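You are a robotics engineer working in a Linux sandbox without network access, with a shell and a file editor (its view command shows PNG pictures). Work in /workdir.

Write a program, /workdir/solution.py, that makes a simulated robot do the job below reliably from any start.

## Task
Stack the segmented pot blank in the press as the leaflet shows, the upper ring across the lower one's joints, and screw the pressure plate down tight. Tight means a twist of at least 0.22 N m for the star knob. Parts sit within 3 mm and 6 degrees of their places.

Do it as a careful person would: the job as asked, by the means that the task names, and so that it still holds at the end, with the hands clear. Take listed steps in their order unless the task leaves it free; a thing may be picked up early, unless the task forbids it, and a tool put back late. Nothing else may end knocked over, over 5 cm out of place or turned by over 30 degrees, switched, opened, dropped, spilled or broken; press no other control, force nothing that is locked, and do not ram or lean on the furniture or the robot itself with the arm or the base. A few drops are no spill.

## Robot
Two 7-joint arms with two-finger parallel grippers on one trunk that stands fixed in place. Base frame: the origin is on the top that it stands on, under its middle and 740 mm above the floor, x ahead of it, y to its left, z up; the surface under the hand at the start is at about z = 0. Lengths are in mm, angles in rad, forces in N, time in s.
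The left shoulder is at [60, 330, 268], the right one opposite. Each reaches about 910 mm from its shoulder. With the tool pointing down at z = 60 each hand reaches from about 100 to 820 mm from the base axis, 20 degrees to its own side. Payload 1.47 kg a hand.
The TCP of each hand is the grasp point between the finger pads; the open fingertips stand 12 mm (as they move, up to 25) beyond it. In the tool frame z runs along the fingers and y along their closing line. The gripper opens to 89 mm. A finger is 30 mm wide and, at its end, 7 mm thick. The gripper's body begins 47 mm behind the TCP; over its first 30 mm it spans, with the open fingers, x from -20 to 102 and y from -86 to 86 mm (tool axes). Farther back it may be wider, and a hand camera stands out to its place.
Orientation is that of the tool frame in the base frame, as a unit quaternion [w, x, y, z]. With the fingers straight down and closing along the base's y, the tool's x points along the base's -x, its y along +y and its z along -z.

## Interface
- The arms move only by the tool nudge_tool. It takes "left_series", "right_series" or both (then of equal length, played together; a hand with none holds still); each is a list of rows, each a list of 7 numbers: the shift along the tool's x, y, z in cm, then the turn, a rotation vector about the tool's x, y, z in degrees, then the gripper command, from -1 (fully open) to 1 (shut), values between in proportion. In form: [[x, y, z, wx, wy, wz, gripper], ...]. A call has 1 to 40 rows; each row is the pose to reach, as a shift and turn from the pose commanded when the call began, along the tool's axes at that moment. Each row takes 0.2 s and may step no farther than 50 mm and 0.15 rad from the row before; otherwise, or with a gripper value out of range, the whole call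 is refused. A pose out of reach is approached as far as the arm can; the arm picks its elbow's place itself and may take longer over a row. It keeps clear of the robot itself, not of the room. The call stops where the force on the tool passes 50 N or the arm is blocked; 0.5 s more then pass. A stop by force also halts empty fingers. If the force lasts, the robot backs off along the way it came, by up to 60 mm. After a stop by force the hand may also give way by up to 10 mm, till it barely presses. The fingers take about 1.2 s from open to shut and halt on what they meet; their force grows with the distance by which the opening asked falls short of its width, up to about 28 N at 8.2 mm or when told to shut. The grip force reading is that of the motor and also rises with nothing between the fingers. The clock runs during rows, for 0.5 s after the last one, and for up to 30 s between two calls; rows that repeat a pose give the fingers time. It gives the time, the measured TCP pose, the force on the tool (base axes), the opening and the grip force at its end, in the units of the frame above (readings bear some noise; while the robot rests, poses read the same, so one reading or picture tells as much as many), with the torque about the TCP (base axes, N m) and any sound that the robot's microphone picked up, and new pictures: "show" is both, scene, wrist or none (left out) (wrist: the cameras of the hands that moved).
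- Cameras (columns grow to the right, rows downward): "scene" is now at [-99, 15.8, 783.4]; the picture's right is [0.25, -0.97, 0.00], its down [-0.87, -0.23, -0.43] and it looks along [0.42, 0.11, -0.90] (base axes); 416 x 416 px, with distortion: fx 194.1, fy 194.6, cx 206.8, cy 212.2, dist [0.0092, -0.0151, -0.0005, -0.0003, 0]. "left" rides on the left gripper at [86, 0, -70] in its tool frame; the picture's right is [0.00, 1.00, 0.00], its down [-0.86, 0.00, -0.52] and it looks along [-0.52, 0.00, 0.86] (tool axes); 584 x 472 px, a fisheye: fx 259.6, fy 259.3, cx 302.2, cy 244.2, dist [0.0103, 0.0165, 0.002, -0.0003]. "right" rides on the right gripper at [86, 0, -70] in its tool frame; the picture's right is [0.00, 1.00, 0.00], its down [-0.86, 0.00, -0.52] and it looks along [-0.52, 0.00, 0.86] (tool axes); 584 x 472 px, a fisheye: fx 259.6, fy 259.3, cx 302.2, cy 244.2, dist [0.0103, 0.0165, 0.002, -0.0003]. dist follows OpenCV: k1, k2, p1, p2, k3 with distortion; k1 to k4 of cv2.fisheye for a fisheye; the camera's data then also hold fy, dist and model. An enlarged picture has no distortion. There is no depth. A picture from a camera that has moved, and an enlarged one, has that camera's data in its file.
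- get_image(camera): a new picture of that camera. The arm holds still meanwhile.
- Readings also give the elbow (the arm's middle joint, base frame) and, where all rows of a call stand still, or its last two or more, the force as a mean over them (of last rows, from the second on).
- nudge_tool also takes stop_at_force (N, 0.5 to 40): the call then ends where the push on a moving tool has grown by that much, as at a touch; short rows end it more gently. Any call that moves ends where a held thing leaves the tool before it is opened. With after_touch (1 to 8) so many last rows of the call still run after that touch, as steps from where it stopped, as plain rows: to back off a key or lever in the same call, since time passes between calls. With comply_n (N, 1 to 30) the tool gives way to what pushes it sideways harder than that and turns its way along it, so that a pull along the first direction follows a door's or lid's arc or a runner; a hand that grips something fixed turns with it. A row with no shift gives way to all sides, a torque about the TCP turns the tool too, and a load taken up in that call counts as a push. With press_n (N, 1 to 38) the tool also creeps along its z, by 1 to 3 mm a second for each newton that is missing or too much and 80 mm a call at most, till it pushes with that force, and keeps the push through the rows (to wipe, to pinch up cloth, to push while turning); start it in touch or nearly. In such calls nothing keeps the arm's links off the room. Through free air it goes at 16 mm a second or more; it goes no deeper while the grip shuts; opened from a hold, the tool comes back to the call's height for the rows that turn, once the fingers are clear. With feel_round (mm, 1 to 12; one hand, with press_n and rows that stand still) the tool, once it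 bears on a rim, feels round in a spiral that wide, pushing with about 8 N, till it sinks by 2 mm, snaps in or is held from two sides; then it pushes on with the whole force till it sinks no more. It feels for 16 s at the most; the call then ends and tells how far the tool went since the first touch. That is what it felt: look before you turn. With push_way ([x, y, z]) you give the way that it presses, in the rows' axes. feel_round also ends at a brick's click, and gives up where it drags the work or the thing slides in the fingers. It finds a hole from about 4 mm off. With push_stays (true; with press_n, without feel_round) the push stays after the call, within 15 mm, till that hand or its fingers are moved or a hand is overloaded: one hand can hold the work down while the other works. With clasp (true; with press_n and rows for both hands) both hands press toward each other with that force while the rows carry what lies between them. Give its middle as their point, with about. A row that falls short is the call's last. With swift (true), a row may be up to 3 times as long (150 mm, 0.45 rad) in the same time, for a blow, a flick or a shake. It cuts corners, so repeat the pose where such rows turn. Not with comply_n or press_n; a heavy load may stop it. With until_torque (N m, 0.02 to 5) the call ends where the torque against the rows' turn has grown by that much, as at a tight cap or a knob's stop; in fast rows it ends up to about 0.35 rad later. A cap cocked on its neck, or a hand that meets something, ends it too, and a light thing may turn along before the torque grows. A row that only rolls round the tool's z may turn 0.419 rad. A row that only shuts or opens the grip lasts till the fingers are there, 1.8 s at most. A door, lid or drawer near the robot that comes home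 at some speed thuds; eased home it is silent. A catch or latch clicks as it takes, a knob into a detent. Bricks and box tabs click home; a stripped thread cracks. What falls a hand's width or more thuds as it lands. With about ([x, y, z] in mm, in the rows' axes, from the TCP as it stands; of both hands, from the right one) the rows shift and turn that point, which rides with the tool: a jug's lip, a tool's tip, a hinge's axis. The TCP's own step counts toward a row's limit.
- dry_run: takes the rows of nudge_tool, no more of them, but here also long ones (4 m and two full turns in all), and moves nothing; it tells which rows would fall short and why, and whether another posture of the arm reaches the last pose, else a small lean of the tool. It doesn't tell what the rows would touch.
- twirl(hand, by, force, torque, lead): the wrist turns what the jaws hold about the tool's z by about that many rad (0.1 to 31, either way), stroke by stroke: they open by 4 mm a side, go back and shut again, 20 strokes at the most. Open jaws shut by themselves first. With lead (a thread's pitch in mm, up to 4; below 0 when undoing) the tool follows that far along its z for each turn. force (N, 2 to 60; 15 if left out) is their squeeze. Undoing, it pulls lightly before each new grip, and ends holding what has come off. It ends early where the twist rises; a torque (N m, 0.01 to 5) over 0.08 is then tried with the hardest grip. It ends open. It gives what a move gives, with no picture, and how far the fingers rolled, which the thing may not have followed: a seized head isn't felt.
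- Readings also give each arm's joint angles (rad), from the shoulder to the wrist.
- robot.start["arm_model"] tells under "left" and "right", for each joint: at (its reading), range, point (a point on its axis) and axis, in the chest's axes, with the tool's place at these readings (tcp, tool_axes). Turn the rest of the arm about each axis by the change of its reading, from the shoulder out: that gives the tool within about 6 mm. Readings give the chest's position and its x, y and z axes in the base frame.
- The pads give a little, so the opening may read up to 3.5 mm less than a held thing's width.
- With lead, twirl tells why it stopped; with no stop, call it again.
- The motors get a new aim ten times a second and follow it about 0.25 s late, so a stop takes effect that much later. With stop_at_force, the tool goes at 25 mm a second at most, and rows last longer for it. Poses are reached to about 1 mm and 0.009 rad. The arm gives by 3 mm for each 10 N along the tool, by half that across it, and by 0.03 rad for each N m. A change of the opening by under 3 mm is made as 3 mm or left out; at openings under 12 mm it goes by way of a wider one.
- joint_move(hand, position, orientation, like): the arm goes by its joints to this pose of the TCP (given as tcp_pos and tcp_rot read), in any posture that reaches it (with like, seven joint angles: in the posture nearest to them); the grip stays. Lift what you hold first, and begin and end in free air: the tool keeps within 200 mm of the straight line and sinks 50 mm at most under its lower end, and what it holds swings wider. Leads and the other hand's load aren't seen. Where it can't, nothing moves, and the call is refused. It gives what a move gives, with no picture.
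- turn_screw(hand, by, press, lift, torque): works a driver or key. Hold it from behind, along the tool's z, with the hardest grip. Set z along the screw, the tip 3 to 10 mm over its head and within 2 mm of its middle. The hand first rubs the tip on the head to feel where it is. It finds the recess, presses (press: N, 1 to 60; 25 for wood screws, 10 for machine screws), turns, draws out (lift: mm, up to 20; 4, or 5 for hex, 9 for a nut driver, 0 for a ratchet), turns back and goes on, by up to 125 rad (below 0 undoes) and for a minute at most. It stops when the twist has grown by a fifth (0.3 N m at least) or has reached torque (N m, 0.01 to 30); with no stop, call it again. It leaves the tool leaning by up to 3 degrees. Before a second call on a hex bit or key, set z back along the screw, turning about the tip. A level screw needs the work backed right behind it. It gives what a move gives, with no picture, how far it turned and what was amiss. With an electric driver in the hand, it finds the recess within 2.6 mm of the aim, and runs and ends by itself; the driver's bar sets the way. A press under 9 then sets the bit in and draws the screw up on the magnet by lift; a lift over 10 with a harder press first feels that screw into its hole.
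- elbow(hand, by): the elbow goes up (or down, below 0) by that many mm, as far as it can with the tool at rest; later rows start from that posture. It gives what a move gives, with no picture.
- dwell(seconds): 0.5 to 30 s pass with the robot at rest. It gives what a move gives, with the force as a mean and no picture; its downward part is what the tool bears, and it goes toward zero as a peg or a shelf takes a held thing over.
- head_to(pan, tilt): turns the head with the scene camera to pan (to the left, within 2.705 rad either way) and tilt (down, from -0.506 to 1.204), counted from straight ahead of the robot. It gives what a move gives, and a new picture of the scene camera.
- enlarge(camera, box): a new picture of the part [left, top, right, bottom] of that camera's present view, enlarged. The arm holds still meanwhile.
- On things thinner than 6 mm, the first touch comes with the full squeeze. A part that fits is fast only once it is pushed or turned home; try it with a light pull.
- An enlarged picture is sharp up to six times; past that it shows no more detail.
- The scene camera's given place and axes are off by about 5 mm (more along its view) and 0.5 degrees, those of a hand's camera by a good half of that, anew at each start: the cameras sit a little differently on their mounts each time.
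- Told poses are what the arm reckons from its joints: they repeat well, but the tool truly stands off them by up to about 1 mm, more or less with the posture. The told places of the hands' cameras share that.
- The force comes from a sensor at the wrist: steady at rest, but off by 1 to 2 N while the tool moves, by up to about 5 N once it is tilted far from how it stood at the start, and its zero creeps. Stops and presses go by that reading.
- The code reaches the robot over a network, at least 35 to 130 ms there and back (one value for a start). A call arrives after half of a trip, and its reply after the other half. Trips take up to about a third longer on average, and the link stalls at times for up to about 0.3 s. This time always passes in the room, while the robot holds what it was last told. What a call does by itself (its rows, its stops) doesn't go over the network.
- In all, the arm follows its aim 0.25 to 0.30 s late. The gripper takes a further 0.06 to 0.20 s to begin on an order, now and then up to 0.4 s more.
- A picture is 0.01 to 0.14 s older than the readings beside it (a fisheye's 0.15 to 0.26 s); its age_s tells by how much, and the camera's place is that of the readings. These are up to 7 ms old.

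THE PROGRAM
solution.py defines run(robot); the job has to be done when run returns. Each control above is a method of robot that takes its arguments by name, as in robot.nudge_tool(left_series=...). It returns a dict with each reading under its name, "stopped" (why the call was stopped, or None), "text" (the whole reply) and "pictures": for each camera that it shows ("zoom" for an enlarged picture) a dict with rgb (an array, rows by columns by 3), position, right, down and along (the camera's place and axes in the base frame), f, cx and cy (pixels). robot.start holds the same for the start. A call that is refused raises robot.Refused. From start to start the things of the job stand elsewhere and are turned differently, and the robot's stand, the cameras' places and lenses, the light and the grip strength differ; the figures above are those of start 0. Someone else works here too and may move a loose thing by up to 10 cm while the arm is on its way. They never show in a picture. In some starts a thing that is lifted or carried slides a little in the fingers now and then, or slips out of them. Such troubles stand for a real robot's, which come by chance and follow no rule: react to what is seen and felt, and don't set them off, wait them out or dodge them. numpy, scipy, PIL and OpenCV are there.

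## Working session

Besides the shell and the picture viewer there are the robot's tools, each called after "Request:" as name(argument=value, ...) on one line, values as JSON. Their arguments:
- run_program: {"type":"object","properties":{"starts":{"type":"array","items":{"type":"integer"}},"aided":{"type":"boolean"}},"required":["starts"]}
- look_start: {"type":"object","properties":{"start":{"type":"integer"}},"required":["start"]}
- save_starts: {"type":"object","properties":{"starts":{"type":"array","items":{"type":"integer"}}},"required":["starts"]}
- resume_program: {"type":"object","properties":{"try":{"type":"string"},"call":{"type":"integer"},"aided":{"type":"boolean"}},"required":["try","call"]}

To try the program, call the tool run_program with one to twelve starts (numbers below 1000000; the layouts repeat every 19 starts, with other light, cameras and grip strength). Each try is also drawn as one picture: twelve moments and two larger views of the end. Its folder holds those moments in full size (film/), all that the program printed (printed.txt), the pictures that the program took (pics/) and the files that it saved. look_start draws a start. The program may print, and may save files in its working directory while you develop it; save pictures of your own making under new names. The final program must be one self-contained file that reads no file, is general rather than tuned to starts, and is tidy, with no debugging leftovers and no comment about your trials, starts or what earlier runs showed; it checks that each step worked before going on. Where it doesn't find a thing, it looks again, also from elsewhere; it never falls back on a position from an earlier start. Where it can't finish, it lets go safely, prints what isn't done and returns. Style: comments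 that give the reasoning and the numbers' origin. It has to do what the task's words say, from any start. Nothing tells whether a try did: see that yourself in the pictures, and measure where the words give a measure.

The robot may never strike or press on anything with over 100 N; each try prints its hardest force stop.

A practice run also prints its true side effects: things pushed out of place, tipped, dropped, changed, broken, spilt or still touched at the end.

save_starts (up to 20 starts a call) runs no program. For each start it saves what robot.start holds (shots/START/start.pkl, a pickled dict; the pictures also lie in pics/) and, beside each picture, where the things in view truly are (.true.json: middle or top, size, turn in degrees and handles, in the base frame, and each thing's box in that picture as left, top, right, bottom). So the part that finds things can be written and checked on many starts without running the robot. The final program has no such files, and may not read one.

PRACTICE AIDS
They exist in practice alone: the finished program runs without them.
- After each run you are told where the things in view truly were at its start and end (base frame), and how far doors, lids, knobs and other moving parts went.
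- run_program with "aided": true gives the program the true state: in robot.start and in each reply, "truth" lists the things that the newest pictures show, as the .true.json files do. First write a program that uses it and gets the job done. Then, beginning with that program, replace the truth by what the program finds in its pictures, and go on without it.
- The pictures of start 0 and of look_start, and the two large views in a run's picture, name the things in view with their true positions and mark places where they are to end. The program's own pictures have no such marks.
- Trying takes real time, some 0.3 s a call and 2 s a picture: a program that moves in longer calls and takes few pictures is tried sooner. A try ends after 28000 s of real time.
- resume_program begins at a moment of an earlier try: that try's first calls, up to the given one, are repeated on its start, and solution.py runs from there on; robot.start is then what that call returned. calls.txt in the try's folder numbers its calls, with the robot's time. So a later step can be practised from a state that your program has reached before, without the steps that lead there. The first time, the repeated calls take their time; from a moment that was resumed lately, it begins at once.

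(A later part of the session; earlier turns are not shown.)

Request:
run_program(starts=[19,20,21,22,23,27,28,31,32,33,34,35])

```text
start 19: the program ran to its end; ended at 809 s after 447 calls; force stops 0; side effects: none; picture: runs/019_start19/film.png
truly, at the start (base frame, mm): walnut segment middle [159.0, 233.0, 11.0], turned 84.0 degrees; walnut segment middle [456.0, -66.0, 11.0], turned 136.0 degrees; maple segment middle [190.0, 137.0, 11.0], turned -125.0 degrees; maple segment middle [236.0, -57.0, 11.0], turned -82.0 degrees; padauk segment middle [352.0, 35.0, 11.0], turned -105.0 degrees; padauk segment middle [115.0, 431.0, 11.0], turned 113.0 degrees; walnut segment middle [222.0, -144.0, 11.0], turned 136.0 degrees; walnut segment middle [104.0, 146.0, 11.0], turned 39.0 degrees; maple segment middle [217.0, 633.0, 11.0], turned -6.0 degrees; maple segment middle [423.0, 31.0, 11.0], turned -40.0 degrees; padauk segment middle [321.0, 406.0, 11.0], turned -30.0 degrees; padauk segment middle [368.0, 481.0, 11.0], turned -141.0 degrees; pressure plate middle [311.0, -281.0, 16.0], turned -23.0 degrees; star knob middle [408.0, 349.0, 12.0], turned 141.0 degrees; leaflet middle [631.0, 221.0, 133.0], turned -90.0 degrees
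truly, at the end (base frame, mm): walnut segment middle [306.0, 165.0, 51.0], turned -60.0 degrees; walnut segment middle [400.0, 191.0, 29.0], turned 90.0 degrees; maple segment middle [351.0, 242.0, 51.0], turned -180.0 degrees; maple segment middle [374.0, 234.0, 29.0], turned 150.0 degrees; padauk segment middle [324.0, 234.0, 29.0], turned -150.0 degrees; padauk segment middle [394.0, 164.0, 51.0], turned 60.0 degrees; walnut segment middle [299.0, 190.0, 29.0], turned -90.0 degrees; walnut segment middle [394.0, 216.0, 51.0], turned 120.0 degrees; maple segment middle [350.0, 139.0, 51.0], turned 0.0 degrees; maple segment middle [325.0, 147.0, 29.0], turned -30.0 degrees; padauk segment middle [375.0, 146.0, 29.0], turned 30.0 degrees; padauk segment middle [306.0, 216.0, 51.0], turned -120.0 degrees; pressure plate middle [350.0, 191.0, 78.0], turned -109.0 degrees; star knob middle [350.0, 190.0, 106.0], turned -11.0 degrees; cork guard middle [275.0, 835.0, 12.0], turned 90.0 degrees; cork guard middle [275.0, 890.0, 12.0], turned 90.0 degrees
The blank is stacked and the knob is tight.

start 20: the program ran to its end; ended at 913 s after 541 calls; force stops 0; side effects: none; picture: runs/019_start20/film.png
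truly, at the start (base frame, mm): walnut segment middle [467.0, 184.0, 11.0], turned 23.0 degrees; walnut segment middle [365.0, -112.0, 11.0], turned 70.0 degrees; maple segment middle [386.0, 495.0, 11.0], turned 80.0 degrees; maple segment middle [103.0, -137.0, 11.0], turned 112.0 degrees; padauk segment middle [442.0, -202.0, 11.0], turned 48.0 degrees; padauk segment middle [348.0, 382.0, 11.0], turned 55.0 degrees; walnut segment middle [291.0, -136.0, 11.0], turned -106.0 degrees; walnut segment middle [208.0, -90.0, 11.0], turned 37.0 degrees; maple segment middle [197.0, 251.0, 11.0], turned -16.0 degrees; maple segment middle [285.0, -249.0, 11.0], turned 141.0 degrees; padauk segment middle [350.0, 189.0, 11.0], turned -86.0 degrees; padauk segment middle [196.0, 26.0, 11.0], turned -147.0 degrees; pressure plate middle [410.0, -415.0, 16.0], turned 76.0 degrees; star knob middle [182.0, 350.0, 12.0], turned -66.0 degrees; leaflet middle [620.0, 52.0, 133.0], turned -90.0 degrees
truly, at the end (base frame, mm): walnut segment middle [395.0, 65.0, 51.0], turned 120.0 degrees; walnut segment middle [400.0, 40.0, 29.0], turned 90.0 degrees; maple segment middle [352.0, 90.0, 51.0], turned 180.0 degrees; maple segment middle [376.0, 83.0, 29.0], turned 150.0 degrees; padauk segment middle [326.0, 84.0, 29.0], turned -150.0 degrees; padauk segment middle [375.0, -4.0, 29.0], turned 30.0 degrees; walnut segment middle [300.0, 40.0, 29.0], turned -90.0 degrees; walnut segment middle [305.0, 14.0, 51.0], turned 120.0 degrees; maple segment middle [349.0, -11.0, 51.0], turned 0.0 degrees; maple segment middle [324.0, -3.0, 29.0], turned -30.0 degrees; padauk segment middle [307.0, 65.0, 51.0], turned -120.0 degrees; padauk segment middle [394.0, 14.0, 51.0], turned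 60.0 degrees; pressure plate middle [350.0, 40.0, 78.0], turned 67.0 degrees; star knob middle [350.0, 40.0, 106.0], turned -152.0 degrees; steel spike middle [410.0, 690.0, 52.0], turned 90.0 degrees; drilled spike block middle [410.0, 750.0, 14.0], turned -90.0 degrees
At the second walnut segment of the upper ring: the walnut lies otherwise than it seemed to.
At the second walnut segment of the upper ring: the walnut slipped out of the fingers.
At the second walnut segment of the upper ring: the walnut lies otherwise than it seemed to.
The blank is stacked and the knob is tight.

start 21: the program ran to its end; ended at 758 s after 430 calls; force stops 0; side effects: none; picture: runs/019_start21/film.png
truly, at the start (base frame, mm): walnut segment middle [304.0, -84.0, 11.0], turned 117.0 degrees; walnut segment middle [563.0, -582.0, 11.0], turned -36.0 degrees; maple segment middle [213.0, -268.0, 11.0], turned 130.0 degrees; maple segment middle [115.0, -567.0, 11.0], turned -121.0 degrees; padauk segment middle [206.0, -730.0, 11.0], turned 95.0 degrees; padauk segment middle [202.0, 39.0, 11.0], turned 18.0 degrees; walnut segment middle [360.0, -604.0, 11.0], turned -68.0 degrees; walnut segment middle [195.0, -439.0, 11.0], turned 143.0 degrees; maple segment middle [64.0, -127.0, 11.0], turned -56.0 degrees; maple segment middle [477.0, -547.0, 11.0], turned 99.0 degrees; padauk segment middle [442.0, 80.0, 11.0], turned -8.0 degrees; padauk segment middle [194.0, -171.0, 11.0], turned -160.0 degrees; pressure plate middle [340.0, -725.0, 16.0], turned 90.0 degrees; star knob middle [361.0, 155.0, 12.0], turned 108.0 degrees; leaflet middle [578.0, -264.0, 133.0], turned -95.0 degrees
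truly, at the end (base frame, mm): walnut segment middle [300.0, -309.0, 29.0], turned -90.0 degrees; walnut segment middle [400.0, -310.0, 29.0], turned 90.0 degrees; maple segment middle [350.0, -360.0, 51.0], turned 0.0 degrees; maple segment middle [324.0, -353.0, 29.0], turned -30.0 degrees; padauk segment middle [395.0, -334.0, 51.0], turned 60.0 degrees; padauk segment middle [375.0, -354.0, 29.0], turned 30.0 degrees; walnut segment middle [395.0, -284.0, 51.0], turned 119.0 degrees; walnut segment middle [306.0, -335.0, 51.0], turned -60.0 degrees; maple segment middle [376.0, -267.0, 29.0], turned 150.0 degrees; maple segment middle [351.0, -259.0, 51.0], turned 179.0 degrees; padauk segment middle [325.0, -266.0, 29.0], turned -150.0 degrees; padauk segment middle [306.0, -284.0, 51.0], turned -120.0 degrees; pressure plate middle [350.0, -309.0, 78.0], turned 34.0 degrees; star knob middle [350.0, -310.0, 106.0], turned -105.0 degrees; cork guard middle [275.0, 445.0, 12.0], turned 90.0 degrees
The blank is stacked and the knob is tight.

start 22: the program ran to its end; ended at 892 s after 497 calls; force stops 0; side effects: none; picture: runs/019_start22/film.png
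truly, at the start (base frame, mm): walnut segment middle [146.0, 537.0, 11.0], turned -54.0 degrees; walnut segment middle [169.0, -235.0, 11.0], turned 35.0 degrees; maple segment middle [464.0, 286.0, 11.0], turned 75.0 degrees; maple segment middle [301.0, 16.0, 11.0], turned -48.0 degrees; padauk segment middle [127.0, 120.0, 11.0], turned -177.0 degrees; padauk segment middle [405.0, 618.0, 11.0], turned -155.0 degrees; walnut segment middle [191.0, -69.0, 11.0], turned -19.0 degrees; walnut segment middle [383.0, -24.0, 11.0], turned 45.0 degrees; maple segment middle [425.0, 404.0, 11.0], turned 78.0 degrees; maple segment middle [181.0, 55.0, 11.0], turned -144.0 degrees; padauk segment middle [181.0, 393.0, 11.0], turned 35.0 degrees; padauk segment middle [169.0, 267.0, 11.0], turned -168.0 degrees; pressure plate middle [418.0, -227.0, 16.0], turned -70.0 degrees; star knob middle [303.0, 456.0, 12.0], turned -53.0 degrees; cork guard middle [275.0, 835.0, 12.0], turned 90.0 degrees; cork guard middle [275.0, 890.0, 12.0], turned 90.0 degrees
truly, at the end (base frame, mm): walnut segment middle [305.0, 165.0, 51.0], turned -60.0 degrees; walnut segment middle [393.0, 216.0, 51.0], turned 120.0 degrees; maple segment middle [350.0, 139.0, 51.0], turned 0.0 degrees; maple segment middle [375.0, 234.0, 29.0], turned 150.0 degrees; padauk segment middle [376.0, 147.0, 29.0], turned 30.0 degrees; padauk segment middle [325.0, 234.0, 29.0], turned -150.0 degrees; walnut segment middle [300.0, 190.0, 29.0], turned -90.0 degrees; walnut segment middle [400.0, 190.0, 29.0], turned 90.0 degrees; maple segment middle [325.0, 146.0, 29.0], turned -30.0 degrees; maple segment middle [349.0, 241.0, 51.0], turned -180.0 degrees; padauk segment middle [393.0, 165.0, 51.0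], turned 60.0 degrees; padauk segment middle [306.0, 215.0, 51.0], turned -120.0 degrees; pressure plate middle [351.0, 190.0, 78.0], turned 149.0 degrees; star knob middle [350.0, 190.0, 106.0], turned 106.0 degrees; cork guard middle [275.0, 835.0, 12.0], turned 90.0 degrees; cork guard middle [275.0, 890.0, 12.0], turned 90.0 degrees
At the pressure plate: the plate slipped out of the fingers.
The blank is stacked and the knob is tight.

start 23: the program ran to its end; ended at 886 s after 503 calls; force stops 0; side effects: none; picture: runs/019_start23/film.png
truly, at the start (base frame, mm): walnut segment middle [522.0, 453.0, 11.0], turned -128.0 degrees; walnut segment middle [200.0, -13.0, 11.0], turned 22.0 degrees; maple segment middle [121.0, 417.0, 11.0], turned 158.0 degrees; maple segment middle [174.0, -135.0, 11.0], turned 75.0 degrees; padauk segment middle [151.0, 87.0, 11.0], turned 21.0 degrees; padauk segment middle [367.0, 302.0, 11.0], turned -100.0 degrees; walnut segment middle [276.0, -217.0, 11.0], turned -16.0 degrees; walnut segment middle [449.0, -169.0, 11.0], turned -146.0 degrees; maple segment middle [280.0, 408.0, 11.0], turned 153.0 degrees; maple segment middle [388.0, -82.0, 11.0], turned -28.0 degrees; padauk segment middle [484.0, 201.0, 11.0], turned -80.0 degrees; padauk segment middle [200.0, 191.0, 11.0], turned 74.0 degrees; pressure plate middle [340.0, -369.0, 16.0], turned -72.0 degrees; star knob middle [400.0, 460.0, 12.0], turned -157.0 degrees; leaflet middle [625.0, 74.0, 133.0], turned -88.0 degrees
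truly, at the end (base frame, mm): walnut segment middle [400.0, 90.0, 29.0], turned 90.0 degrees; walnut segment middle [395.0, 116.0, 51.0], turned 120.0 degrees; maple segment middle [350.0, 39.0, 51.0], turned 0.0 degrees; maple segment middle [375.0, 134.0, 29.0], turned 150.0 degrees; padauk segment middle [306.0, 116.0, 51.0], turned -120.0 degrees; padauk segment middle [325.0, 134.0, 29.0], turned -150.0 degrees; walnut segment middle [300.0, 90.0, 29.0], turned -90.0 degrees; walnut segment middle [305.0, 66.0, 51.0], turned -60.0 degrees; maple segment middle [352.0, 141.0, 51.0], turned 180.0 degrees; maple segment middle [325.0, 46.0, 29.0], turned -30.0 degrees; padauk segment middle [395.0, 66.0, 51.0], turned 59.0 degrees; padauk segment middle [375.0, 47.0, 29.0], turned 30.0 degrees; pressure plate middle [350.0, 90.0, 78.0], turned -137.0 degrees; star knob middle [350.0, 90.0, 106.0], turned -148.0 degrees; cork guard middle [275.0, 735.0, 12.0], turned 90.0 degrees; cork guard middle [275.0, 790.0, 12.0], turned 90.0 degrees
At the second maple segment of the upper ring: the left arm may not go down to the maple.
At the second maple segment of the upper ring: the right arm may not go there (it found no way there; nothing moved).
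The blank is stacked and the knob is tight.

start 27: the program ran to its end; ended at 778 s after 451 calls; force stops 0; side effects: none; picture: runs/019_start27/film.png
truly, at the start (base frame, mm): walnut segment middle [478.0, 433.0, 11.0], turned -73.0 degrees; walnut segment middle [519.0, -170.0, 11.0], turned 126.0 degrees; maple segment middle [208.0, 172.0, 11.0], turned -145.0 degrees; maple segment middle [190.0, -19.0, 11.0], turned -136.0 degrees; padauk segment middle [347.0, -79.0, 11.0], turned 81.0 degrees; padauk segment middle [393.0, 435.0, 11.0], turned 25.0 degrees; walnut segment middle [206.0, -181.0, 11.0], turned -149.0 degrees; walnut segment middle [420.0, -270.0, 11.0], turned -25.0 degrees; maple segment middle [292.0, 284.0, 11.0], turned 54.0 degrees; maple segment middle [436.0, -103.0, 11.0], turned -76.0 degrees; padauk segment middle [180.0, 295.0, 11.0], turned -75.0 degrees; padauk segment middle [433.0, 253.0, 11.0], turned 18.0 degrees; pressure plate middle [279.0, -344.0, 16.0], turned -151.0 degrees; star knob middle [279.0, 446.0, 12.0], turned -25.0 degrees; leaflet middle [613.0, 161.0, 133.0], turned -92.0 degrees
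truly, at the end (base frame, mm): walnut segment middle [300.0, 90.0, 29.0], turned -90.0 degrees; walnut segment middle [307.0, 66.0, 51.0], turned -60.0 degrees; maple segment middle [351.0, 39.0, 51.0], turned 0.0 degrees; maple segment middle [325.0, 47.0, 29.0], turned -30.0 degrees; padauk segment middle [394.0, 64.0, 51.0], turned 60.0 degrees; padauk segment middle [325.0, 134.0, 29.0], turned -150.0 degrees; walnut segment middle [395.0, 115.0, 51.0], turned 120.0 degrees; walnut segment middle [400.0, 90.0, 29.0], turned 90.0 degrees; maple segment middle [351.0, 140.0, 51.0], turned 179.0 degrees; maple segment middle [375.0, 134.0, 29.0], turned 150.0 degrees; padauk segment middle [307.0, 115.0, 51.0], turned -120.0 degrees; padauk segment middle [375.0, 47.0, 29.0], turned 30.0 degrees; pressure plate middle [351.0, 90.0, 78.0], turned -10.0 degrees; star knob middle [350.0, 90.0, 106.0], turned 92.0 degrees; cork guard middle [275.0, 735.0, 12.0], turned 90.0 degrees; cork guard middle [275.0, 790.0, 12.0], turned 90.0 degrees
The blank is stacked and the knob is tight.

start 28: the program ran to its end; ended at 800 s after 452 calls; force stops 0; side effects: none; picture: runs/019_start28/film.png
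truly, at the start (base frame, mm): walnut segment middle [476.0, 344.0, 11.0], turned 102.0 degrees; walnut segment middle [252.0, -25.0, 11.0], turned -5.0 degrees; maple segment middle [185.0, 304.0, 11.0], turned 126.0 degrees; maple segment middle [468.0, -214.0, 11.0], turned 62.0 degrees; padauk segment middle [305.0, 321.0, 11.0], turned 49.0 degrees; padauk segment middle [224.0, 406.0, 11.0], turned -15.0 degrees; walnut segment middle [139.0, 207.0, 11.0], turned 140.0 degrees; walnut segment middle [548.0, 2.0, 11.0], turned -175.0 degrees; maple segment middle [313.0, 474.0, 11.0], turned -20.0 degrees; maple segment middle [137.0, 40.0, 11.0], turned 92.0 degrees; padauk segment middle [303.0, 661.0, 11.0], turned 106.0 degrees; padauk segment middle [392.0, 390.0, 11.0], turned 89.0 degrees; pressure plate middle [266.0, -287.0, 16.0], turned 176.0 degrees; star knob middle [129.0, 575.0, 12.0], turned -93.0 degrees; leaflet middle [614.0, 278.0, 133.0], turned -88.0 degrees
truly, at the end (base frame, mm): walnut segment middle [307.0, 165.0, 51.0], turned -60.0 degrees; walnut segment middle [400.0, 190.0, 29.0], turned 90.0 degrees; maple segment middle [351.0, 139.0, 51.0], turned 0.0 degrees; maple segment middle [325.0, 147.0, 29.0], turned -30.0 degrees; padauk segment middle [325.0, 234.0, 29.0], turned -150.0 degrees; padauk segment middle [395.0, 165.0, 51.0], turned 60.0 degrees; walnut segment middle [300.0, 190.0, 29.0], turned -90.0 degrees; walnut segment middle [394.0, 216.0, 51.0], turned 120.0 degrees; maple segment middle [351.0, 240.0, 51.0], turned -180.0 degrees; maple segment middle [376.0, 233.0, 29.0], turned 150.0 degrees; padauk segment middle [307.0, 216.0, 51.0], turned -120.0 degrees; padauk segment middle [375.0, 147.0,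 29.0], turned 30.0 degrees; pressure plate middle [351.0, 191.0, 78.0], turned -149.0 degrees; star knob middle [350.0, 190.0, 106.0], turned 49.0 degrees; cork guard middle [275.0, 835.0, 12.0], turned 90.0 degrees; steel spike middle [410.0, 840.0, 52.0], turned 90.0 degrees
The blank is stacked and the knob is tight.

start 31: the program ran to its end; ended at 780 s after 449 calls; force stops 0; side effects: none; picture: runs/019_start31/film.png
truly, at the start (base frame, mm): walnut segment middle [163.0, 263.0, 11.0], turned 10.0 degrees; walnut segment middle [434.0, -184.0, 11.0], turned -54.0 degrees; maple segment middle [214.0, 126.0, 11.0], turned -88.0 degrees; maple segment middle [276.0, -340.0, 11.0], turned -70.0 degrees; padauk segment middle [300.0, -239.0, 11.0], turned -7.0 degrees; padauk segment middle [421.0, 157.0, 11.0], turned 130.0 degrees; walnut segment middle [268.0, -147.0, 11.0], turned 119.0 degrees; walnut segment middle [190.0, -266.0, 11.0], turned 55.0 degrees; maple segment middle [311.0, 142.0, 11.0], turned 59.0 degrees; maple segment middle [135.0, 2.0, 11.0], turned -122.0 degrees; padauk segment middle [79.0, 114.0, 11.0], turned 33.0 degrees; padauk segment middle [293.0, 417.0, 11.0], turned -172.0 degrees; pressure plate middle [456.0, -439.0, 16.0], turned -109.0 degrees; star knob middle [372.0, 270.0, 12.0], turned 74.0 degrees; leaflet middle [621.0, -79.0, 133.0], turned -92.0 degrees
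truly, at the end (base frame, mm): walnut segment middle [306.0, -36.0, 51.0], turned -60.0 degrees; walnut segment middle [393.0, 16.0, 51.0], turned 120.0 degrees; maple segment middle [325.0, -53.0, 29.0], turned -30.0 degrees; maple segment middle [350.0, -60.0, 51.0], turned 0.0 degrees; padauk segment middle [375.0, -54.0, 29.0], turned 30.0 degrees; padauk segment middle [306.0, 15.0, 51.0], turned -120.0 degrees; walnut segment middle [400.0, -10.0, 29.0], turned 90.0 degrees; walnut segment middle [300.0, -10.0, 29.0], turned -90.0 degrees; maple segment middle [375.0, 33.0, 29.0], turned 150.0 degrees; maple segment middle [350.0, 41.0, 51.0], turned 180.0 degrees; padauk segment middle [394.0, -34.0, 51.0], turned 60.0 degrees; padauk segment middle [325.0, 33.0, 29.0], turned -150.0 degrees; pressure plate middle [350.0, -10.0, 78.0], turned -62.0 degrees; star knob middle [350.0, -10.0, 106.0], turned 60.0 degrees; drilled spike block middle [410.0, 700.0, 14.0], turned -90.0 degrees
At the second padauk segment of the lower ring: the fingers missed the padauk.
At the first padauk segment of the upper ring: the padauk is not where it was.
The blank is stacked and the knob is tight.

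start 32: the program ran to its end; ended at 760 s after 447 calls; force stops 0; side effects: none; picture: runs/019_start32/film.png
truly, at the start (base frame, mm): walnut segment middle [220.0, 170.0, 11.0], turned -151.0 degrees; walnut segment middle [76.0, -196.0, 11.0], turned -149.0 degrees; maple segment middle [177.0, 398.0, 11.0], turned 67.0 degrees; maple segment middle [17.0, -105.0, 11.0], turned -115.0 degrees; padauk segment middle [352.0, -199.0, 11.0], turned 33.0 degrees; padauk segment middle [116.0, 189.0, 11.0], turned -122.0 degrees; walnut segment middle [144.0, -113.0, 11.0], turned -71.0 degrees; walnut segment middle [347.0, -115.0, 11.0], turned 67.0 degrees; maple segment middle [346.0, 301.0, 11.0], turned -178.0 degrees; maple segment middle [375.0, 217.0, 11.0], turned -104.0 degrees; padauk segment middle [437.0, 297.0, 11.0], turned 83.0 degrees; padauk segment middle [139.0, 10.0, 11.0], turned 8.0 degrees; pressure plate middle [270.0, -444.0, 16.0], turned -36.0 degrees; star knob middle [431.0, 515.0, 12.0], turned -123.0 degrees; leaflet middle [555.0, 2.0, 133.0], turned -90.0 degrees
truly, at the end (base frame, mm): walnut segment middle [344.0, 65.0, 51.0], turned 120.0 degrees; walnut segment middle [257.0, 14.0, 51.0], turned -60.0 degrees; maple segment middle [301.0, 91.0, 51.0], turned -180.0 degrees; maple segment middle [301.0, -11.0, 51.0], turned 0.0 degrees; padauk segment middle [275.0, 84.0, 29.0], turned -150.0 degrees; padauk segment middle [344.0, 15.0, 51.0], turned 60.0 degrees; walnut segment middle [250.0, 40.0, 29.0], turned -90.0 degrees; walnut segment middle [350.0, 40.0, 29.0], turned 90.0 degrees; maple segment middle [325.0, 84.0, 29.0], turned 150.0 degrees; maple segment middle [275.0, -3.0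, 29.0], turned -30.0 degrees; padauk segment middle [325.0, -3.0, 29.0], turned 30.0 degrees; padauk segment middle [257.0, 66.0, 51.0], turned -120.0 degrees; pressure plate middle [300.0, 41.0, 78.0], turned 22.0 degrees; star knob middle [300.0, 40.0, 106.0], turned -156.0 degrees; steel spike middle [360.0, 690.0, 52.0], turned 90.0 degrees; drilled spike block middle [360.0, 750.0, 14.0], turned -90.0 degrees
The blank is stacked and the knob is tight.

start 33: the program ran to its end; ended at 939 s after 516 calls; force stops 0; side effects: none; picture: runs/019_start33/film.png
truly, at the start (base frame, mm): walnut segment middle [363.0, 400.0, 11.0], turned -105.0 degrees; walnut segment middle [193.0, -333.0, 11.0], turned -9.0 degrees; maple segment middle [441.0, 477.0, 11.0], turned -166.0 degrees; maple segment middle [383.0, -249.0, 11.0], turned 4.0 degrees; padauk segment middle [134.0, -225.0, 11.0], turned 64.0 degrees; padauk segment middle [170.0, 243.0, 11.0], turned -142.0 degrees; walnut segment middle [288.0, -231.0, 11.0], turned 53.0 degrees; walnut segment middle [238.0, -124.0, 11.0], turned -60.0 degrees; maple segment middle [242.0, 245.0, 11.0], turned -90.0 degrees; maple segment middle [118.0, 38.0, 11.0], turned 128.0 degrees; padauk segment middle [254.0, 335.0, 11.0], turned -164.0 degrees; padauk segment middle [337.0, 195.0, 11.0], turned -71.0 degrees; pressure plate middle [449.0, -390.0, 16.0], turned 119.0 degrees; star knob middle [32.0, 239.0, 12.0], turned 13.0 degrees; leaflet middle [543.0, 81.0, 133.0], turned -89.0 degrees
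truly, at the end (base frame, mm): walnut segment middle [344.0, 66.0, 51.0], turned 120.0 degrees; walnut segment middle [256.0, 16.0, 51.0], turned -60.0 degrees; maple segment middle [325.0, 84.0, 29.0], turned 150.0 degrees; maple segment middle [274.0, -3.0, 29.0], turned -30.0 degrees; padauk segment middle [325.0, -3.0, 29.0], turned 30.0 degrees; padauk segment middle [344.0, 14.0, 51.0], turned 60.0 degrees; walnut segment middle [350.0, 40.0, 29.0], turned 90.0 degrees; walnut segment middle [250.0, 41.0, 29.0], turned -90.0 degrees; maple segment middle [300.0, -10.0, 51.0], turned 0.0 degrees; maple segment middle [301.0, 91.0, 51.0], turned 180.0 degrees; padauk segment middle [256.0, 66.0, 51.0], turned -120.0 degrees; padauk segment middle [275.0, 84.0, 29.0], turned -150.0 degrees; pressure plate middle [300.0, 41.0, 78.0], turned -63.0 degrees; star knob middle [300.0, 40.0, 106.0], turned -157.0 degrees; steel spike middle [360.0, 690.0, 52.0], turned 90.0 degrees; drilled spike block middle [360.0, 750.0, 14.0], turned -90.0 degrees
At the second padauk segment of the upper ring: the right arm may not go down to the padauk.
At the second padauk segment of the upper ring: the right arm may not go down to the padauk.
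The blank is stacked and the knob is tight.

start 34: the program ran to its end; ended at 876 s after 498 calls; force stops 0; side effects: none; picture: runs/019_start34/film.png
truly, at the start (base frame, mm): walnut segment middle [412.0, 389.0, 11.0], turned -94.0 degrees; walnut segment middle [247.0, -81.0, 11.0], turned -106.0 degrees; maple segment middle [126.0, 170.0, 11.0], turned -142.0 degrees; maple segment middle [159.0, -274.0, 11.0], turned 13.0 degrees; padauk segment middle [560.0, -184.0, 11.0], turned -78.0 degrees; padauk segment middle [352.0, 234.0, 11.0], turned 55.0 degrees; walnut segment middle [427.0, -89.0, 11.0], turned -150.0 degrees; walnut segment middle [175.0, -9.0, 11.0], turned 132.0 degrees; maple segment middle [204.0, 257.0, 11.0], turned 113.0 degrees; maple segment middle [323.0, -88.0, 11.0], turned -46.0 degrees; padauk segment middle [191.0, 539.0, 11.0], turned 109.0 degrees; padauk segment middle [426.0, 292.0, 11.0], turned 73.0 degrees; pressure plate middle [407.0, -397.0, 16.0], turned 162.0 degrees; star knob middle [313.0, 420.0, 12.0], turned -165.0 degrees; leaflet middle [592.0, 156.0, 133.0], turned -91.0 degrees
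truly, at the end (base frame, mm): walnut segment middle [307.0, 65.0, 51.0], turned -60.0 degrees; walnut segment middle [300.0, 90.0, 29.0], turned -90.0 degrees; maple segment middle [324.0, 47.0, 29.0], turned -30.0 degrees; maple segment middle [350.0, 39.0, 51.0], turned 0.0 degrees; padauk segment middle [306.0, 116.0, 51.0], turned -120.0 degrees; padauk segment middle [374.0, 46.0, 29.0], turned 30.0 degrees; walnut segment middle [394.0, 116.0, 51.0], turned 120.0 degrees; walnut segment middle [400.0, 90.0, 29.0], turned 90.0 degrees; maple segment middle [351.0, 141.0, 51.0], turned 180.0 degrees; maple segment middle [375.0, 134.0, 29.0], turned 150.0 degrees; padauk segment middle [395.0, 66.0, 51.0], turned 60.0 degrees; padauk segment middle [324.0, 134.0, 29.0], turned -150.0 degrees; pressure plate middle [350.0, 90.0, 78.0], turned 157.0 degrees; star knob middle [350.0, 90.0, 106.0], turned 93.0 degrees; steel spike middle [410.0, 740.0, 52.0], turned 90.0 degrees; drilled spike block middle [410.0, 800.0, 14.0], turned -90.0 degrees
At the second maple segment of the upper ring: the maple has shifted too far in the fingers.
The blank is stacked and the knob is tight.

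start 35: the program ran to its end; ended at 830 s after 475 calls; force stops 0; side effects: none; picture: runs/019_start35/film.png
truly, at the start (base frame, mm): walnut segment middle [381.0, 544.0, 11.0], turned 19.0 degrees; walnut segment middle [179.0, -33.0, 11.0], turned 156.0 degrees; maple segment middle [183.0, 435.0, 11.0], turned -135.0 degrees; maple segment middle [143.0, -130.0, 11.0], turned -169.0 degrees; padauk segment middle [163.0, 76.0, 11.0], turned 100.0 degrees; padauk segment middle [476.0, 128.0, 11.0], turned -55.0 degrees; walnut segment middle [188.0, 232.0, 11.0], turned -133.0 degrees; walnut segment middle [495.0, -122.0, 11.0], turned 80.0 degrees; maple segment middle [438.0, 470.0, 11.0], turned 122.0 degrees; maple segment middle [385.0, -6.0, 11.0], turned 160.0 degrees; padauk segment middle [291.0, 360.0, 11.0], turned -126.0 degrees; padauk segment middle [359.0, 616.0, 11.0], turned 153.0 degrees; pressure plate middle [397.0, -267.0, 16.0], turned 178.0 degrees; star knob middle [267.0, 627.0, 12.0], turned -179.0 degrees; leaflet middle [628.0, 87.0, 133.0], turned -90.0 degrees; cork guard middle [275.0, 835.0, 12.0], turned 90.0 degrees
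truly, at the end (base frame, mm): walnut segment middle [400.0, 191.0, 29.0], turned 90.0 degrees; walnut segment middle [394.0, 216.0, 51.0], turned 120.0 degrees; maple segment middle [351.0, 139.0, 51.0], turned 0.0 degrees; maple segment middle [325.0, 146.0, 29.0], turned -30.0 degrees; padauk segment middle [325.0, 234.0, 29.0], turned -150.0 degrees; padauk segment middle [394.0, 164.0, 51.0], turned 60.0 degrees; walnut segment middle [300.0, 190.0, 29.0], turned -90.0 degrees; walnut segment middle [307.0, 164.0, 51.0], turned -60.0 degrees; maple segment middle [350.0, 241.0, 51.0], turned 180.0 degrees; maple segment middle [375.0, 234.0, 29.0], turned 150.0 degrees; padauk segment middle [375.0, 147.0, 29.0], turned 31.0 degrees; padauk segment middle [307.0, 215.0, 51.0], turned -120.0 degrees; pressure plate middle [350.0, 190.0, 78.0], turned 93.0 degrees; star knob middle [350.0, 190.0, 106.0], turned 48.0 degrees; cork guard middle [275.0, 835.0, 12.0], turned 90.0 degrees; steel spike middle [410.0, 840.0, 52.0], turned 90.0 degrees
At the first maple segment of the lower ring: the fingers missed the maple.
At the first maple segment of the lower ring: the maple is not where it was.
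At the second maple segment of the upper ring: the fingers missed the maple.
At the second maple segment of the upper ring: what lies there is no maple.
The blank is stacked and the knob is tight.
```

```bash
cd /workdir && grep -n "second walnut segment of the upper" runs/019_start20/debug.txt | head; awk '/FILL second walnut segment of the upper/{f=1} /FILL first maple segment of the upper/{f=0} f' runs/019_start20/debug.txt | cut -c1-220
```

```text
100:315 FILL second walnut segment of the upper ring
102:320 PRINT At the second walnut segment of the upper ring: the walnut lies otherwise than it seemed to.
103:321 FILL second walnut segment of the upper ring
107:342 PRINT At the second walnut segment of the upper ring: the walnut slipped out of the fingers.
110:359 FILL second walnut segment of the upper ring
112:366 PRINT At the second walnut segment of the upper ring: the walnut lies otherwise than it seemed to.
113:368 FILL second walnut segment of the upper ring
121:405 FILL second walnut segment of the upper ring
127:437 FILL second walnut segment of the upper ring
130:455 line up second walnut segment of the upper ring slid (0.1 -0.2 -3.6 | 0.1 0.2 0.3) 1.76
315 FILL second walnut segment of the upper ring
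320 pick walnut left <3.14 0.00 0.00 6.00> 39.00 0.00 (207.7 -89.3 -0.0 | -0.0 0.0 36.6) 2.30
320 PRINT At the second walnut segment of the upper ring: the walnut lies otherwise than it seemed to.
321 FILL second walnut segment of the upper ring
328 pick walnut left <0.00 0.00 0.00 None> 41.00 0.00 (207.6 -88.8 -0.0 | -0.0 -0.0 36.6) 2.22
338 gripped 24.00 [-0.4 0.1 -0.4] [0.3 0.3 0.1]
342 STOP joint_move stopped (left hand): the held thing left the tool 0 <[256.1 -28.4 126.7] [1.2 0.7 0.2]>
342 PRINT At the second walnut segment of the upper ring: the walnut slipped out of the fingers.
359     press (0.1 -0.0 0.0 | 0.0 0.0 0.0) 0.83
359 review first walnut segment of the upper ring (-0.4 -0.7 -0.0 | 0.0 0.0 -0.1) 2.18
359 FILL second walnut segment of the upper ring
366 pick walnut left <0 0.00 -15 None> 33.00 1.12 (234.5 59.9 12.0 | 74.7 -60.0 -60.0) 2.18
366 PRINT At the second walnut segment of the upper ring: the walnut lies otherwise than it seemed to.
368 FILL second walnut segment of the upper ring
375 parked left <-2.05 0.02 0.83 1.65 0.02 1.70 -0.02>
383 pick walnut right <0 -0.79 -15 None> 28.00 2.88 (213.9 51.2 12.0 | 63.4 77.8 77.8) 2.26
389 gripped 21.90 [-0.2 0.1 -0.2] [-0.1 -0.4 0.2]
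398 STOP nudge_tool stopped in row 7 (right hand): F 9 <[323.5 -123.7 37.0] [-0.2 -0.1 -0.7]>
399 STOP nudge_tool stopped in row 5 (right hand): F 5 <[323.7 -123.3 33.7] [-0.2 -0.2 0.3]>
400 STOP nudge_tool stopped in row 3 (right hand): F 3 <[323.5 -123.6 33.8] [0.0 -0.4 -0.1]>
400 put aside (340.8 -153.5 12.0 | 74.5 -60.4 -60.4) [0.2 0.3 0.2]
405 FILL second walnut segment of the upper ring
413 pick walnut right <3.14 0.00 0.00 6.00> 39.00 0.00 (339.2 -149.5 12.0 | 74.6 -60.2 -60.2) 2.45
423 gripped 21.90 [0.6 0.7 -0.2] [0.0 -0.1 -0.3]
431 STOP nudge_tool stopped in row 9 (right hand): F 9 <[354.2 -154.6 34.8] [0.0 -0.4 0.2]>
432 STOP nudge_tool stopped in row 3 (right hand): F 3 <[354.3 -154.6 34.8] [-0.3 -0.5 0.4]>
432 put aside (336.5 -158.5 7.2 | 31.1 -25.0 -74.8) [0.2 0.1 0.2]
437 FILL second walnut segment of the upper ring
442 pick walnut right <3.14 0.00 0.00 None> 41.00 0.00 (335.1 -160.7 -0.0 | -0.0 -0.0 -79.1) 2.52
447 gripped 24.00 [0.1 0.1 -0.2] [0.0 -0.2 -0.2]
455 line up second walnut segment of the upper ring slid (0.1 -0.2 -3.6 | 0.1 0.2 0.3) 1.76
455     press (-0.9 0.1 -0.0 | -0.0 0.0 -0.0) 0.83
458 out [0.1 -0.3 -0.4] [-0.1 -0.1 -0.5]
459 in [0.1 -0.3 1.8] [-0.1 -0.2 -0.6]
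460 down [0.5 0.1 -1.0] [0.1 0.2 1.7]
461 open 27.90 [-0.3 0.1 -0.2]
465     press (-0.8 0.4 -0.0 | -0.0 0.0 -0.0) 0.78
465 placed (-1.0 -1.3 -0.0 | -0.0 0.0 -0.4) 1.56 0.46
```

View /workdir/runs/019_start20/film.png

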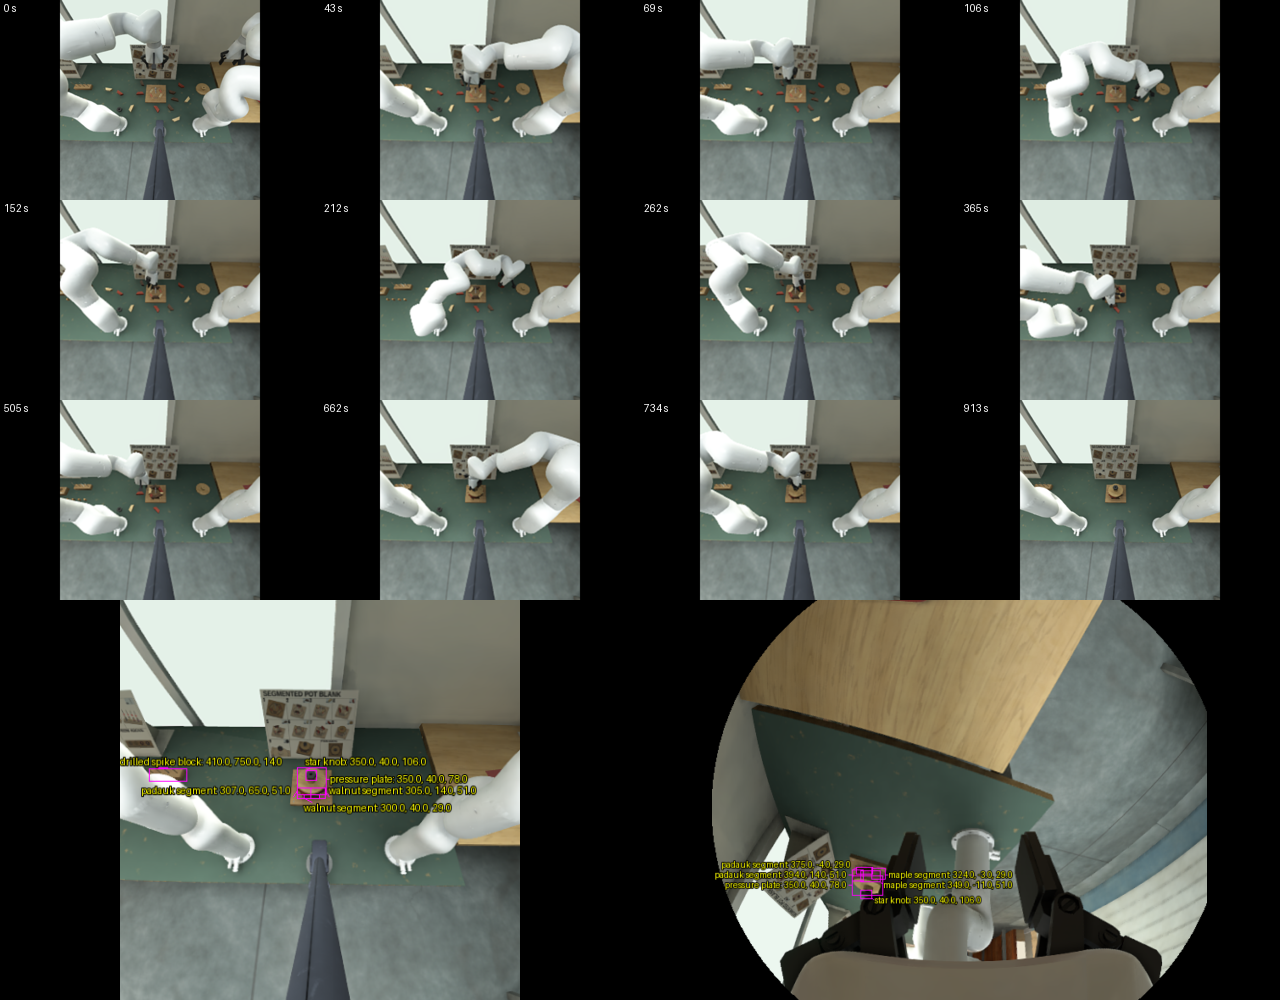

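```bash
cd /workdir && grep -n "review" runs/019_start20/debug.txt | tail -7; ls runs/019_start20/pics | grep zoom | grep png; cat dev/mont.py
```

```text
109:359 review first walnut segment of the upper ring (-0.4 -0.7 -0.0 | 0.0 0.0 -0.1) 2.18
189:631 review first walnut segment of the upper ring (-0.1 -1.0 -0.0 | -0.0 -0.0 -0.1) 2.36
190:631 review second walnut segment of the upper ring (1.0 -0.8 -0.0 | 0.0 0.0 -0.3) 2.50
191:631 review first maple segment of the upper ring (-1.8 0.3 0.0 | -0.0 0.0 0.2) 3.14
192:631 review second maple segment of the upper ring (-0.4 -0.0 -0.0 | 0.0 0.0 0.1) 2.98
193:631 review first padauk segment of the upper ring (-1.2 0.6 0.0 | -0.0 0.0 0.1) 2.17
194:631 review second padauk segment of the upper ring (-0.4 -0.8 -0.0 | 0.0 -0.0 0.4) 2.34
023_zoom.png
026_zoom.png
030_zoom.png
038_zoom.png
042_zoom.png
045_zoom.png
230_zoom.png
233_zoom.png
237_zoom.png
294_zoom.png
297_zoom.png
300_zoom.png
506_zoom.png
510_zoom.png
513_zoom.png
import cv2, numpy as np, sys
def mont(ims, cols):
    h=max(i.shape[0] for i in ims); w=max(i.shape[1] for i in ims)
    rows=(len(ims)+cols-1)//cols
    M=np.zeros((rows*h,cols*w,3),np.uint8)
    for k,i in enumerate(ims):
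        M[k//cols*h:k//cols*h+i.shape[0],k%cols*w:k%cols*w+i.shape[1]]=i
    return M
if __name__=='__main__':
    out=sys.argv[1]; cols=int(sys.argv[2]); sc=float(sys.argv[3])
    cv2.imwrite(out,mont([cv2.resize(cv2.imread(f),None,fx=sc,fy=sc,interpolation=cv2.INTER_CUBIC if sc>1 else cv2.INTER_AREA) for f in sys.argv[4:]],cols))
```

```bash
cd /workdir && python dev/mont.py /tmp/m.png 3 0.8 runs/019_start20/pics/506_zoom.png runs/019_start20/pics/510_zoom.png runs/019_start20/pics/513_zoom.png
```

```text
(no output)
```

View /tmp/m.png

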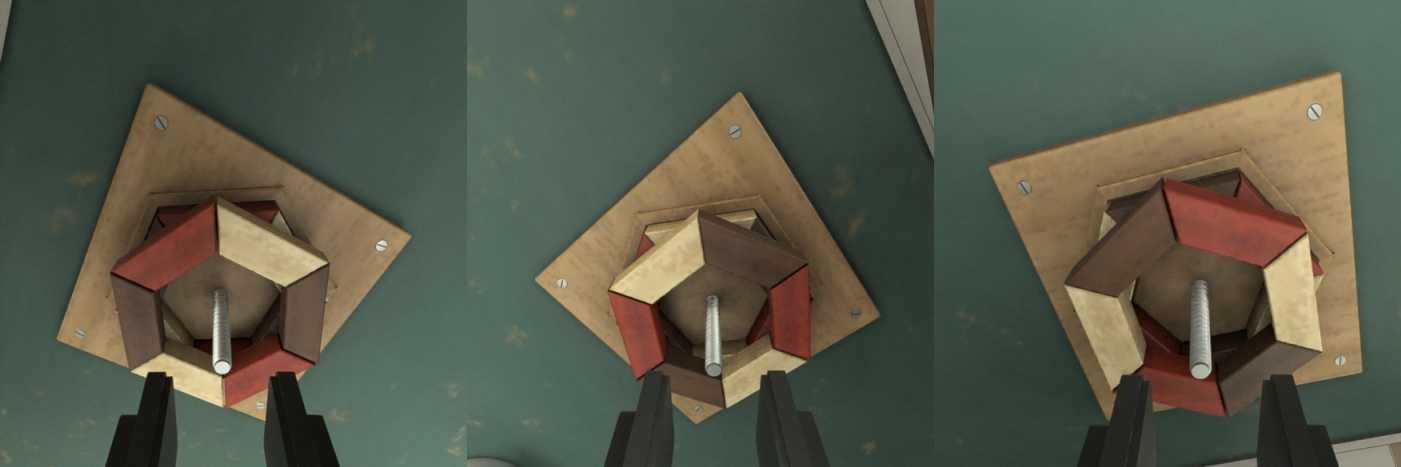

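```bash
cd /workdir && grep -B3 -A6 "shifted too far" runs/019_start34/debug.txt | cut -c1-200; echo; grep -B3 -A1 "PRINT At" runs/019_start35/debug.txt | cut -c1-200; echo; grep -B4 -A8 "slipped" runs/019_start22/debug.txt | cut -c1-200; echo; grep -h "line up" runs/01[89]*/debug.txt | awk '{print $NF, $0}' | sort -n | head -12 | cut -c1-150; grep -h parked runs/019*/debug.txt | awk '{print $3,$4,$6}' | sort | uniq -c | sort -rn | head -8; python dev/stats.py 019
```

```text
432 pick maple left <0.00 0.28 0.00 None> 41.00 3.15 (159.4 -273.5 0.0 | 0.0 -0.0 13.2) 3.26
442 gripped 24.00 [0.1 -0.3 0.2] [0.8 0.6 0.8]
448 line up second maple segment of the upper ring slid (0.0 -0.2 4.8 | 0.1 0.0 -0.1) 1.13
448 PRINT At the second maple segment of the upper ring: the maple has shifted too far in the fingers.
456 STOP nudge_tool stopped in row 3 (left hand): F 9 <[366.0 -108.3 48.5] [0.9 0.7 1.5]>
456 put aside (360.0 -108.2 -0.0 | 0.0 0.0 0.0) [0.9 -0.1 10.7]
475     press (-0.0 -0.0 0.0 | 0.0 0.0 0.0) 0.84
475 review first walnut segment of the upper ring (0.5 -0.2 -0.0 | 0.0 0.0 -0.0) 2.23
475 review second walnut segment of the upper ring (0.1 0.5 -0.0 | 0.0 -0.0 -0.2) 2.26
475 review first maple segment of the upper ring (-0.4 -0.1 -0.0 | 0.0 0.0 -0.2) 2.58

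153 FILL first maple segment of the lower ring
158 pick maple right <3.14 0.28 0.00 None> 41.00 0.19 (385.1 -6.6 0.0 | 0.0 0.0 160.1) 3.33
167 gripped 0.00 [0.2 -0.0 -0.2] [0.0 0.1 0.6]
168 PRINT At the first maple segment of the lower ring: the fingers missed the maple.
170 FILL first maple segment of the lower ring
174 PRINT At the first maple segment of the lower ring: the maple is not where it was.
176 FILL first maple segment of the lower ring
--
436 pick maple right <3.14 0.00 0.00 None> 41.00 0.50 (449.3 -276.7 0.0 | -0.0 0.0 -112.8) 1.84
441 STOP nudge_tool stopped in row 5 (right hand): F 6 <[448.6 -276.8 47.0] [0.1 -0.1 -0.3]>
446 gripped 0.00 [-0.4 -0.0 -0.1] [0.1 0.0 0.1]
447 PRINT At the second maple segment of the upper ring: the fingers missed the maple.
448 FILL second maple segment of the upper ring
454 pick maple right <0.00 0.00 0.00 None> 41.00 0.00 (444.2 -283.4 0.0 | -0.0 0.0 -108.4) 1.70
454 PRINT At the second maple segment of the upper ring: what lies there is no maple.
456 FILL second maple segment of the upper ring

607 FILL pressure plate
618 pick plate left <3.14 0.00 0.00 None> 57.00 0.00 (415.7 -228.2 -0.0 | 0.0 0.0 -0.0) 3.19
630 gripped 39.60 [-0.1 -0.1 0.8] [0.0 0.1 0.1]
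634 STOP joint_move stopped (left hand): the held thing left the tool 0 <[449.0 -31.7 200.9] [3.6 2.8 2.3]>
634 PRINT At the pressure plate: the plate slipped out of the fingers.
637 FILL pressure plate
644 pick plate left <3.14 0.00 0.00 None> 57.00 0.00 (446.7 -62.7 -0.0 | -0.0 0.0 -0.0) 3.17
653 gripped 39.60 [0.1 0.3 0.2] [-0.1 -0.2 -0.1]
661 line up pressure plate slid (0.4 -0.0 0.5 | -0.1 0.1 -0.0) 1.86
661     press (0.6 0.6 -0.0 | -0.0 0.0 -0.0) 0.97
664 on rod [0.5 0.4 44.1] -1.94 [0.3 -2.0 2.0]
670 STOP nudge_tool stopped in row 1 (left hand): it sank and bears again, or is held from two sides 1 <[351.0 189.2 103.9] [0.1 -0.4 0.5]>
670 felt round stopped in row 1 (left hand): it sank and bears again, or is held from two sides; the commanded pose is now the measured one <chest axes: [[1.0, 0.0, 0.0], [0.0, 1.0, 0.0], [0.0, 0.0, 1

1.13 448 line up second maple segment of the upper ring slid (0.0 -0.2 4.8 | 0.1 0.0 -0.1) 1.13
1.32 391 line up first walnut segment of the upper ring slid (-0.0 -0.4 -0.1 | 0.3 0.1 0.1) 1.32
1.38 345 line up second walnut segment of the upper ring slid (-0.2 0.2 -1.6 | -0.2 -0.4 -0.2) 1.38
1.41 563 line up second maple segment of the upper ring slid (0.0 -0.2 0.9 | 0.1 0.0 0.2) 1.41
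1.41 597 line up second padauk segment of the upper ring slid (0.2 -0.4 1.2 | 0.2 0.2 0.1) 1.41
1.41 90 line up first walnut segment of the lower ring slid (-0.0 -0.2 -6.0 | 0.1 0.0 0.1) 1.41
1.44 388 line up first maple segment of the upper ring slid (0.0 -0.2 -0.1 | 0.2 0.1 -0.1) 1.44
1.49 91 line up first walnut segment of the lower ring slid (-0.1 0.1 -0.7 | -0.1 -0.2 0.1) 1.49
1.53 224 line up first padauk segment of the lower ring slid (0.1 -0.2 -0.8 | 0.1 0.5 -0.0) 1.53
1.53 609 line up second padauk segment of the upper ring slid (0.0 0.1 0.0 | -0.1 0.0 0.2) 1.53
1.54 332 line up first walnut segment of the upper ring slid (-0.0 -0.2 -0.4 | 0.2 0.2 -0.2) 1.54
1.54 360 line up second walnut segment of the upper ring slid (-0.0 0.1 0.2 | -0.1 0.3 0.1) 1.54
      3 right <-2.40 1.19
      3 right <-2.35 1.14
      3 right <-2.30 1.09
      3 left <-2.38 1.17
      3 left <-2.05 0.83
      2 right <-2.39 1.18
      2 right <-2.38 1.17
      2 right <-2.38 1.16
lower 72 tan/rad/deg mean [-0.07  0.14 -0.04] std [0.77 0.33 0.31] max [1.4 1.4 1.3] norm pct [0.74 1.26 1.39 1.49]
upper 72 tan/rad/deg mean [-0.07  0.83 -0.12] std [0.87 0.49 0.25] max [1.8 2.1 0.9] norm pct [1.2  1.84 2.12 2.2 ]
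2.2 019_start21 first walnut upper ring [ 1.4  1.7 -0.5] right 3.14 0.00 slid [0.2, -0.1, -0.0] 1.7 press [0.3, 0.5] in [0.3, -0.0] look [1.2, -1.1] [-0.1, 0.6]
2.2 019_start19 first maple upper ring [-0.5  2.1  0.2] right 3.14 0.00 slid [0.1, -0.2, -0.5] 1.76 press [0.6, 0.2] in [0.1, 0.3] look [-1.4, -2.3] [0.7, 0.9]
2.1 019_start33 first padauk upper ring [-1.6  1.4 -0. ] right 3.14 0.00 slid [0.1, -0.1, -2.7] 1.88 press [-0.3, 0.7] in [-0.0, 0.2] look [-1.7, -1.3] [-0.4, 0.7]
2.1 019_start19 first walnut upper ring [ 1.7  1.2 -0.4] right 3.14 0.00 slid [0.0, -0.3, -0.1] 2.01 press [0.7, 0.0] in [0.6, -0.2] look [-0.5, -0.9] [0.8, -0.1]
2.0 019_start21 first padauk upper ring [-1.8  0.8 -0.3] left 3.14 0.00 slid [0.1, -0.1, -0.1] 1.85 press [-0.1, 0.5] in [-0.1, 0.1] look [-1.6, -0.6] [-0.4, 0.2]
1.9 019_start22 second walnut upper ring [1.3 1.4 0.1] left 0.00 0.28 slid [0.0, -0.1, -0.4] 1.79 press [0.3, 0.4] in [-0.6, -0.1] look [-0.4, -0.1] [0.4, 0.0]
1.9 019_start35 first walnut upper ring [ 1.4  1.3 -0. ] left 3.14 0.00 slid [0.1, -0.1, -0.1] 1.9 press [0.5, 0.3] in [-0.8, 0.5] look [0.9, -0.9] [0.3, 0.2]
1.8 019_start20 first maple upper ring [-1.8  0.4  0.2] left 0.00 0.00 slid [-0.0, -0.1, 1.0] 2.29 press [-0.3, -0.1] in [0.3, -0.1] look [-0.8, 0.9] [-0.4, -0.2]
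1.8 019_start22 first walnut upper ring [ 1.7  0.7 -0.4] left 0.00 0.00 slid [0.1, 0.3, -0.5] 1.97 press [-0.2, 0.3] in [-0.3, 0.4] look [1.4, 0.4] [-0.4, 0.2]
1.8 019_start20 second walnut upper ring [ 1.   1.5 -0.3] right 3.14 0.00 slid [0.1, -0.2, -3.6] 1.76 press [-0.9, 0.1] in [0.1, -0.3] look [-1.0, -1.3] [-0.8, 0.4]
1.8 019_start23 first walnut upper ring [-0.   1.8  0.1] right 3.14 0.00 slid [0.1, 0.0, 1.5] 1.88 press [0.2, 0.4] in [-0.4, 0.0] look [0.4, -0.9] [0.5, 0.2]
1.7 019_start34 first padauk upper ring [-0.9  1.4  0.2] right 3.14 0.00 slid [0.1, -0.2, -1.7] 1.82 press [-0.3, 1.0] in [-0.0, -0.3] look [-2.5, -1.5] [-0.4, 0.6]
1.6 019_start23 first maple upper ring [-1.5  0.6 -0. ] left 3.14 0.28 slid [-0.1, 0.2, 0.0] 1.99 press [1.0, -0.1] in [0.1, -0.2] look [-1.0, 0.0] [0.2, 0.3]
1.6 019_start32 first walnut upper ring [ 0.9  1.3 -0.1] right 3.14 0.00 slid [-0.0, 0.1, -0.7] 1.63 press [0.0, 0.4] in [0.0, -0.3] look [-0.4, -0.4] [-0.2, 0.5]
upper 0.00 0.00 25 [-0.33  0.55 -0.1 ] [0.78 0.39 0.22]
upper 3.14 0.00 37 [ 0.07  1.05 -0.16] [0.82 0.45 0.28]
upper 0.00 0.28 5 [ 0.36  0.72 -0.02] [0.96 0.53 0.17]
upper 3.14 0.28 3 [-0.53  0.87  0.03] [1.03 0.25 0.12]
upper 0.00 -0.28 1 [1.3 0.  0. ] [0. 0. 0.]
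upper 3.14 -0.28 1 [-1.   0.9  0. ] [0. 0. 0.]
lower 0.00 36 [-0.29  0.12 -0.02] [0.71 0.29 0.22]
lower 3.14 36 [ 0.15  0.15 -0.06] [0.76 0.36 0.39]
```

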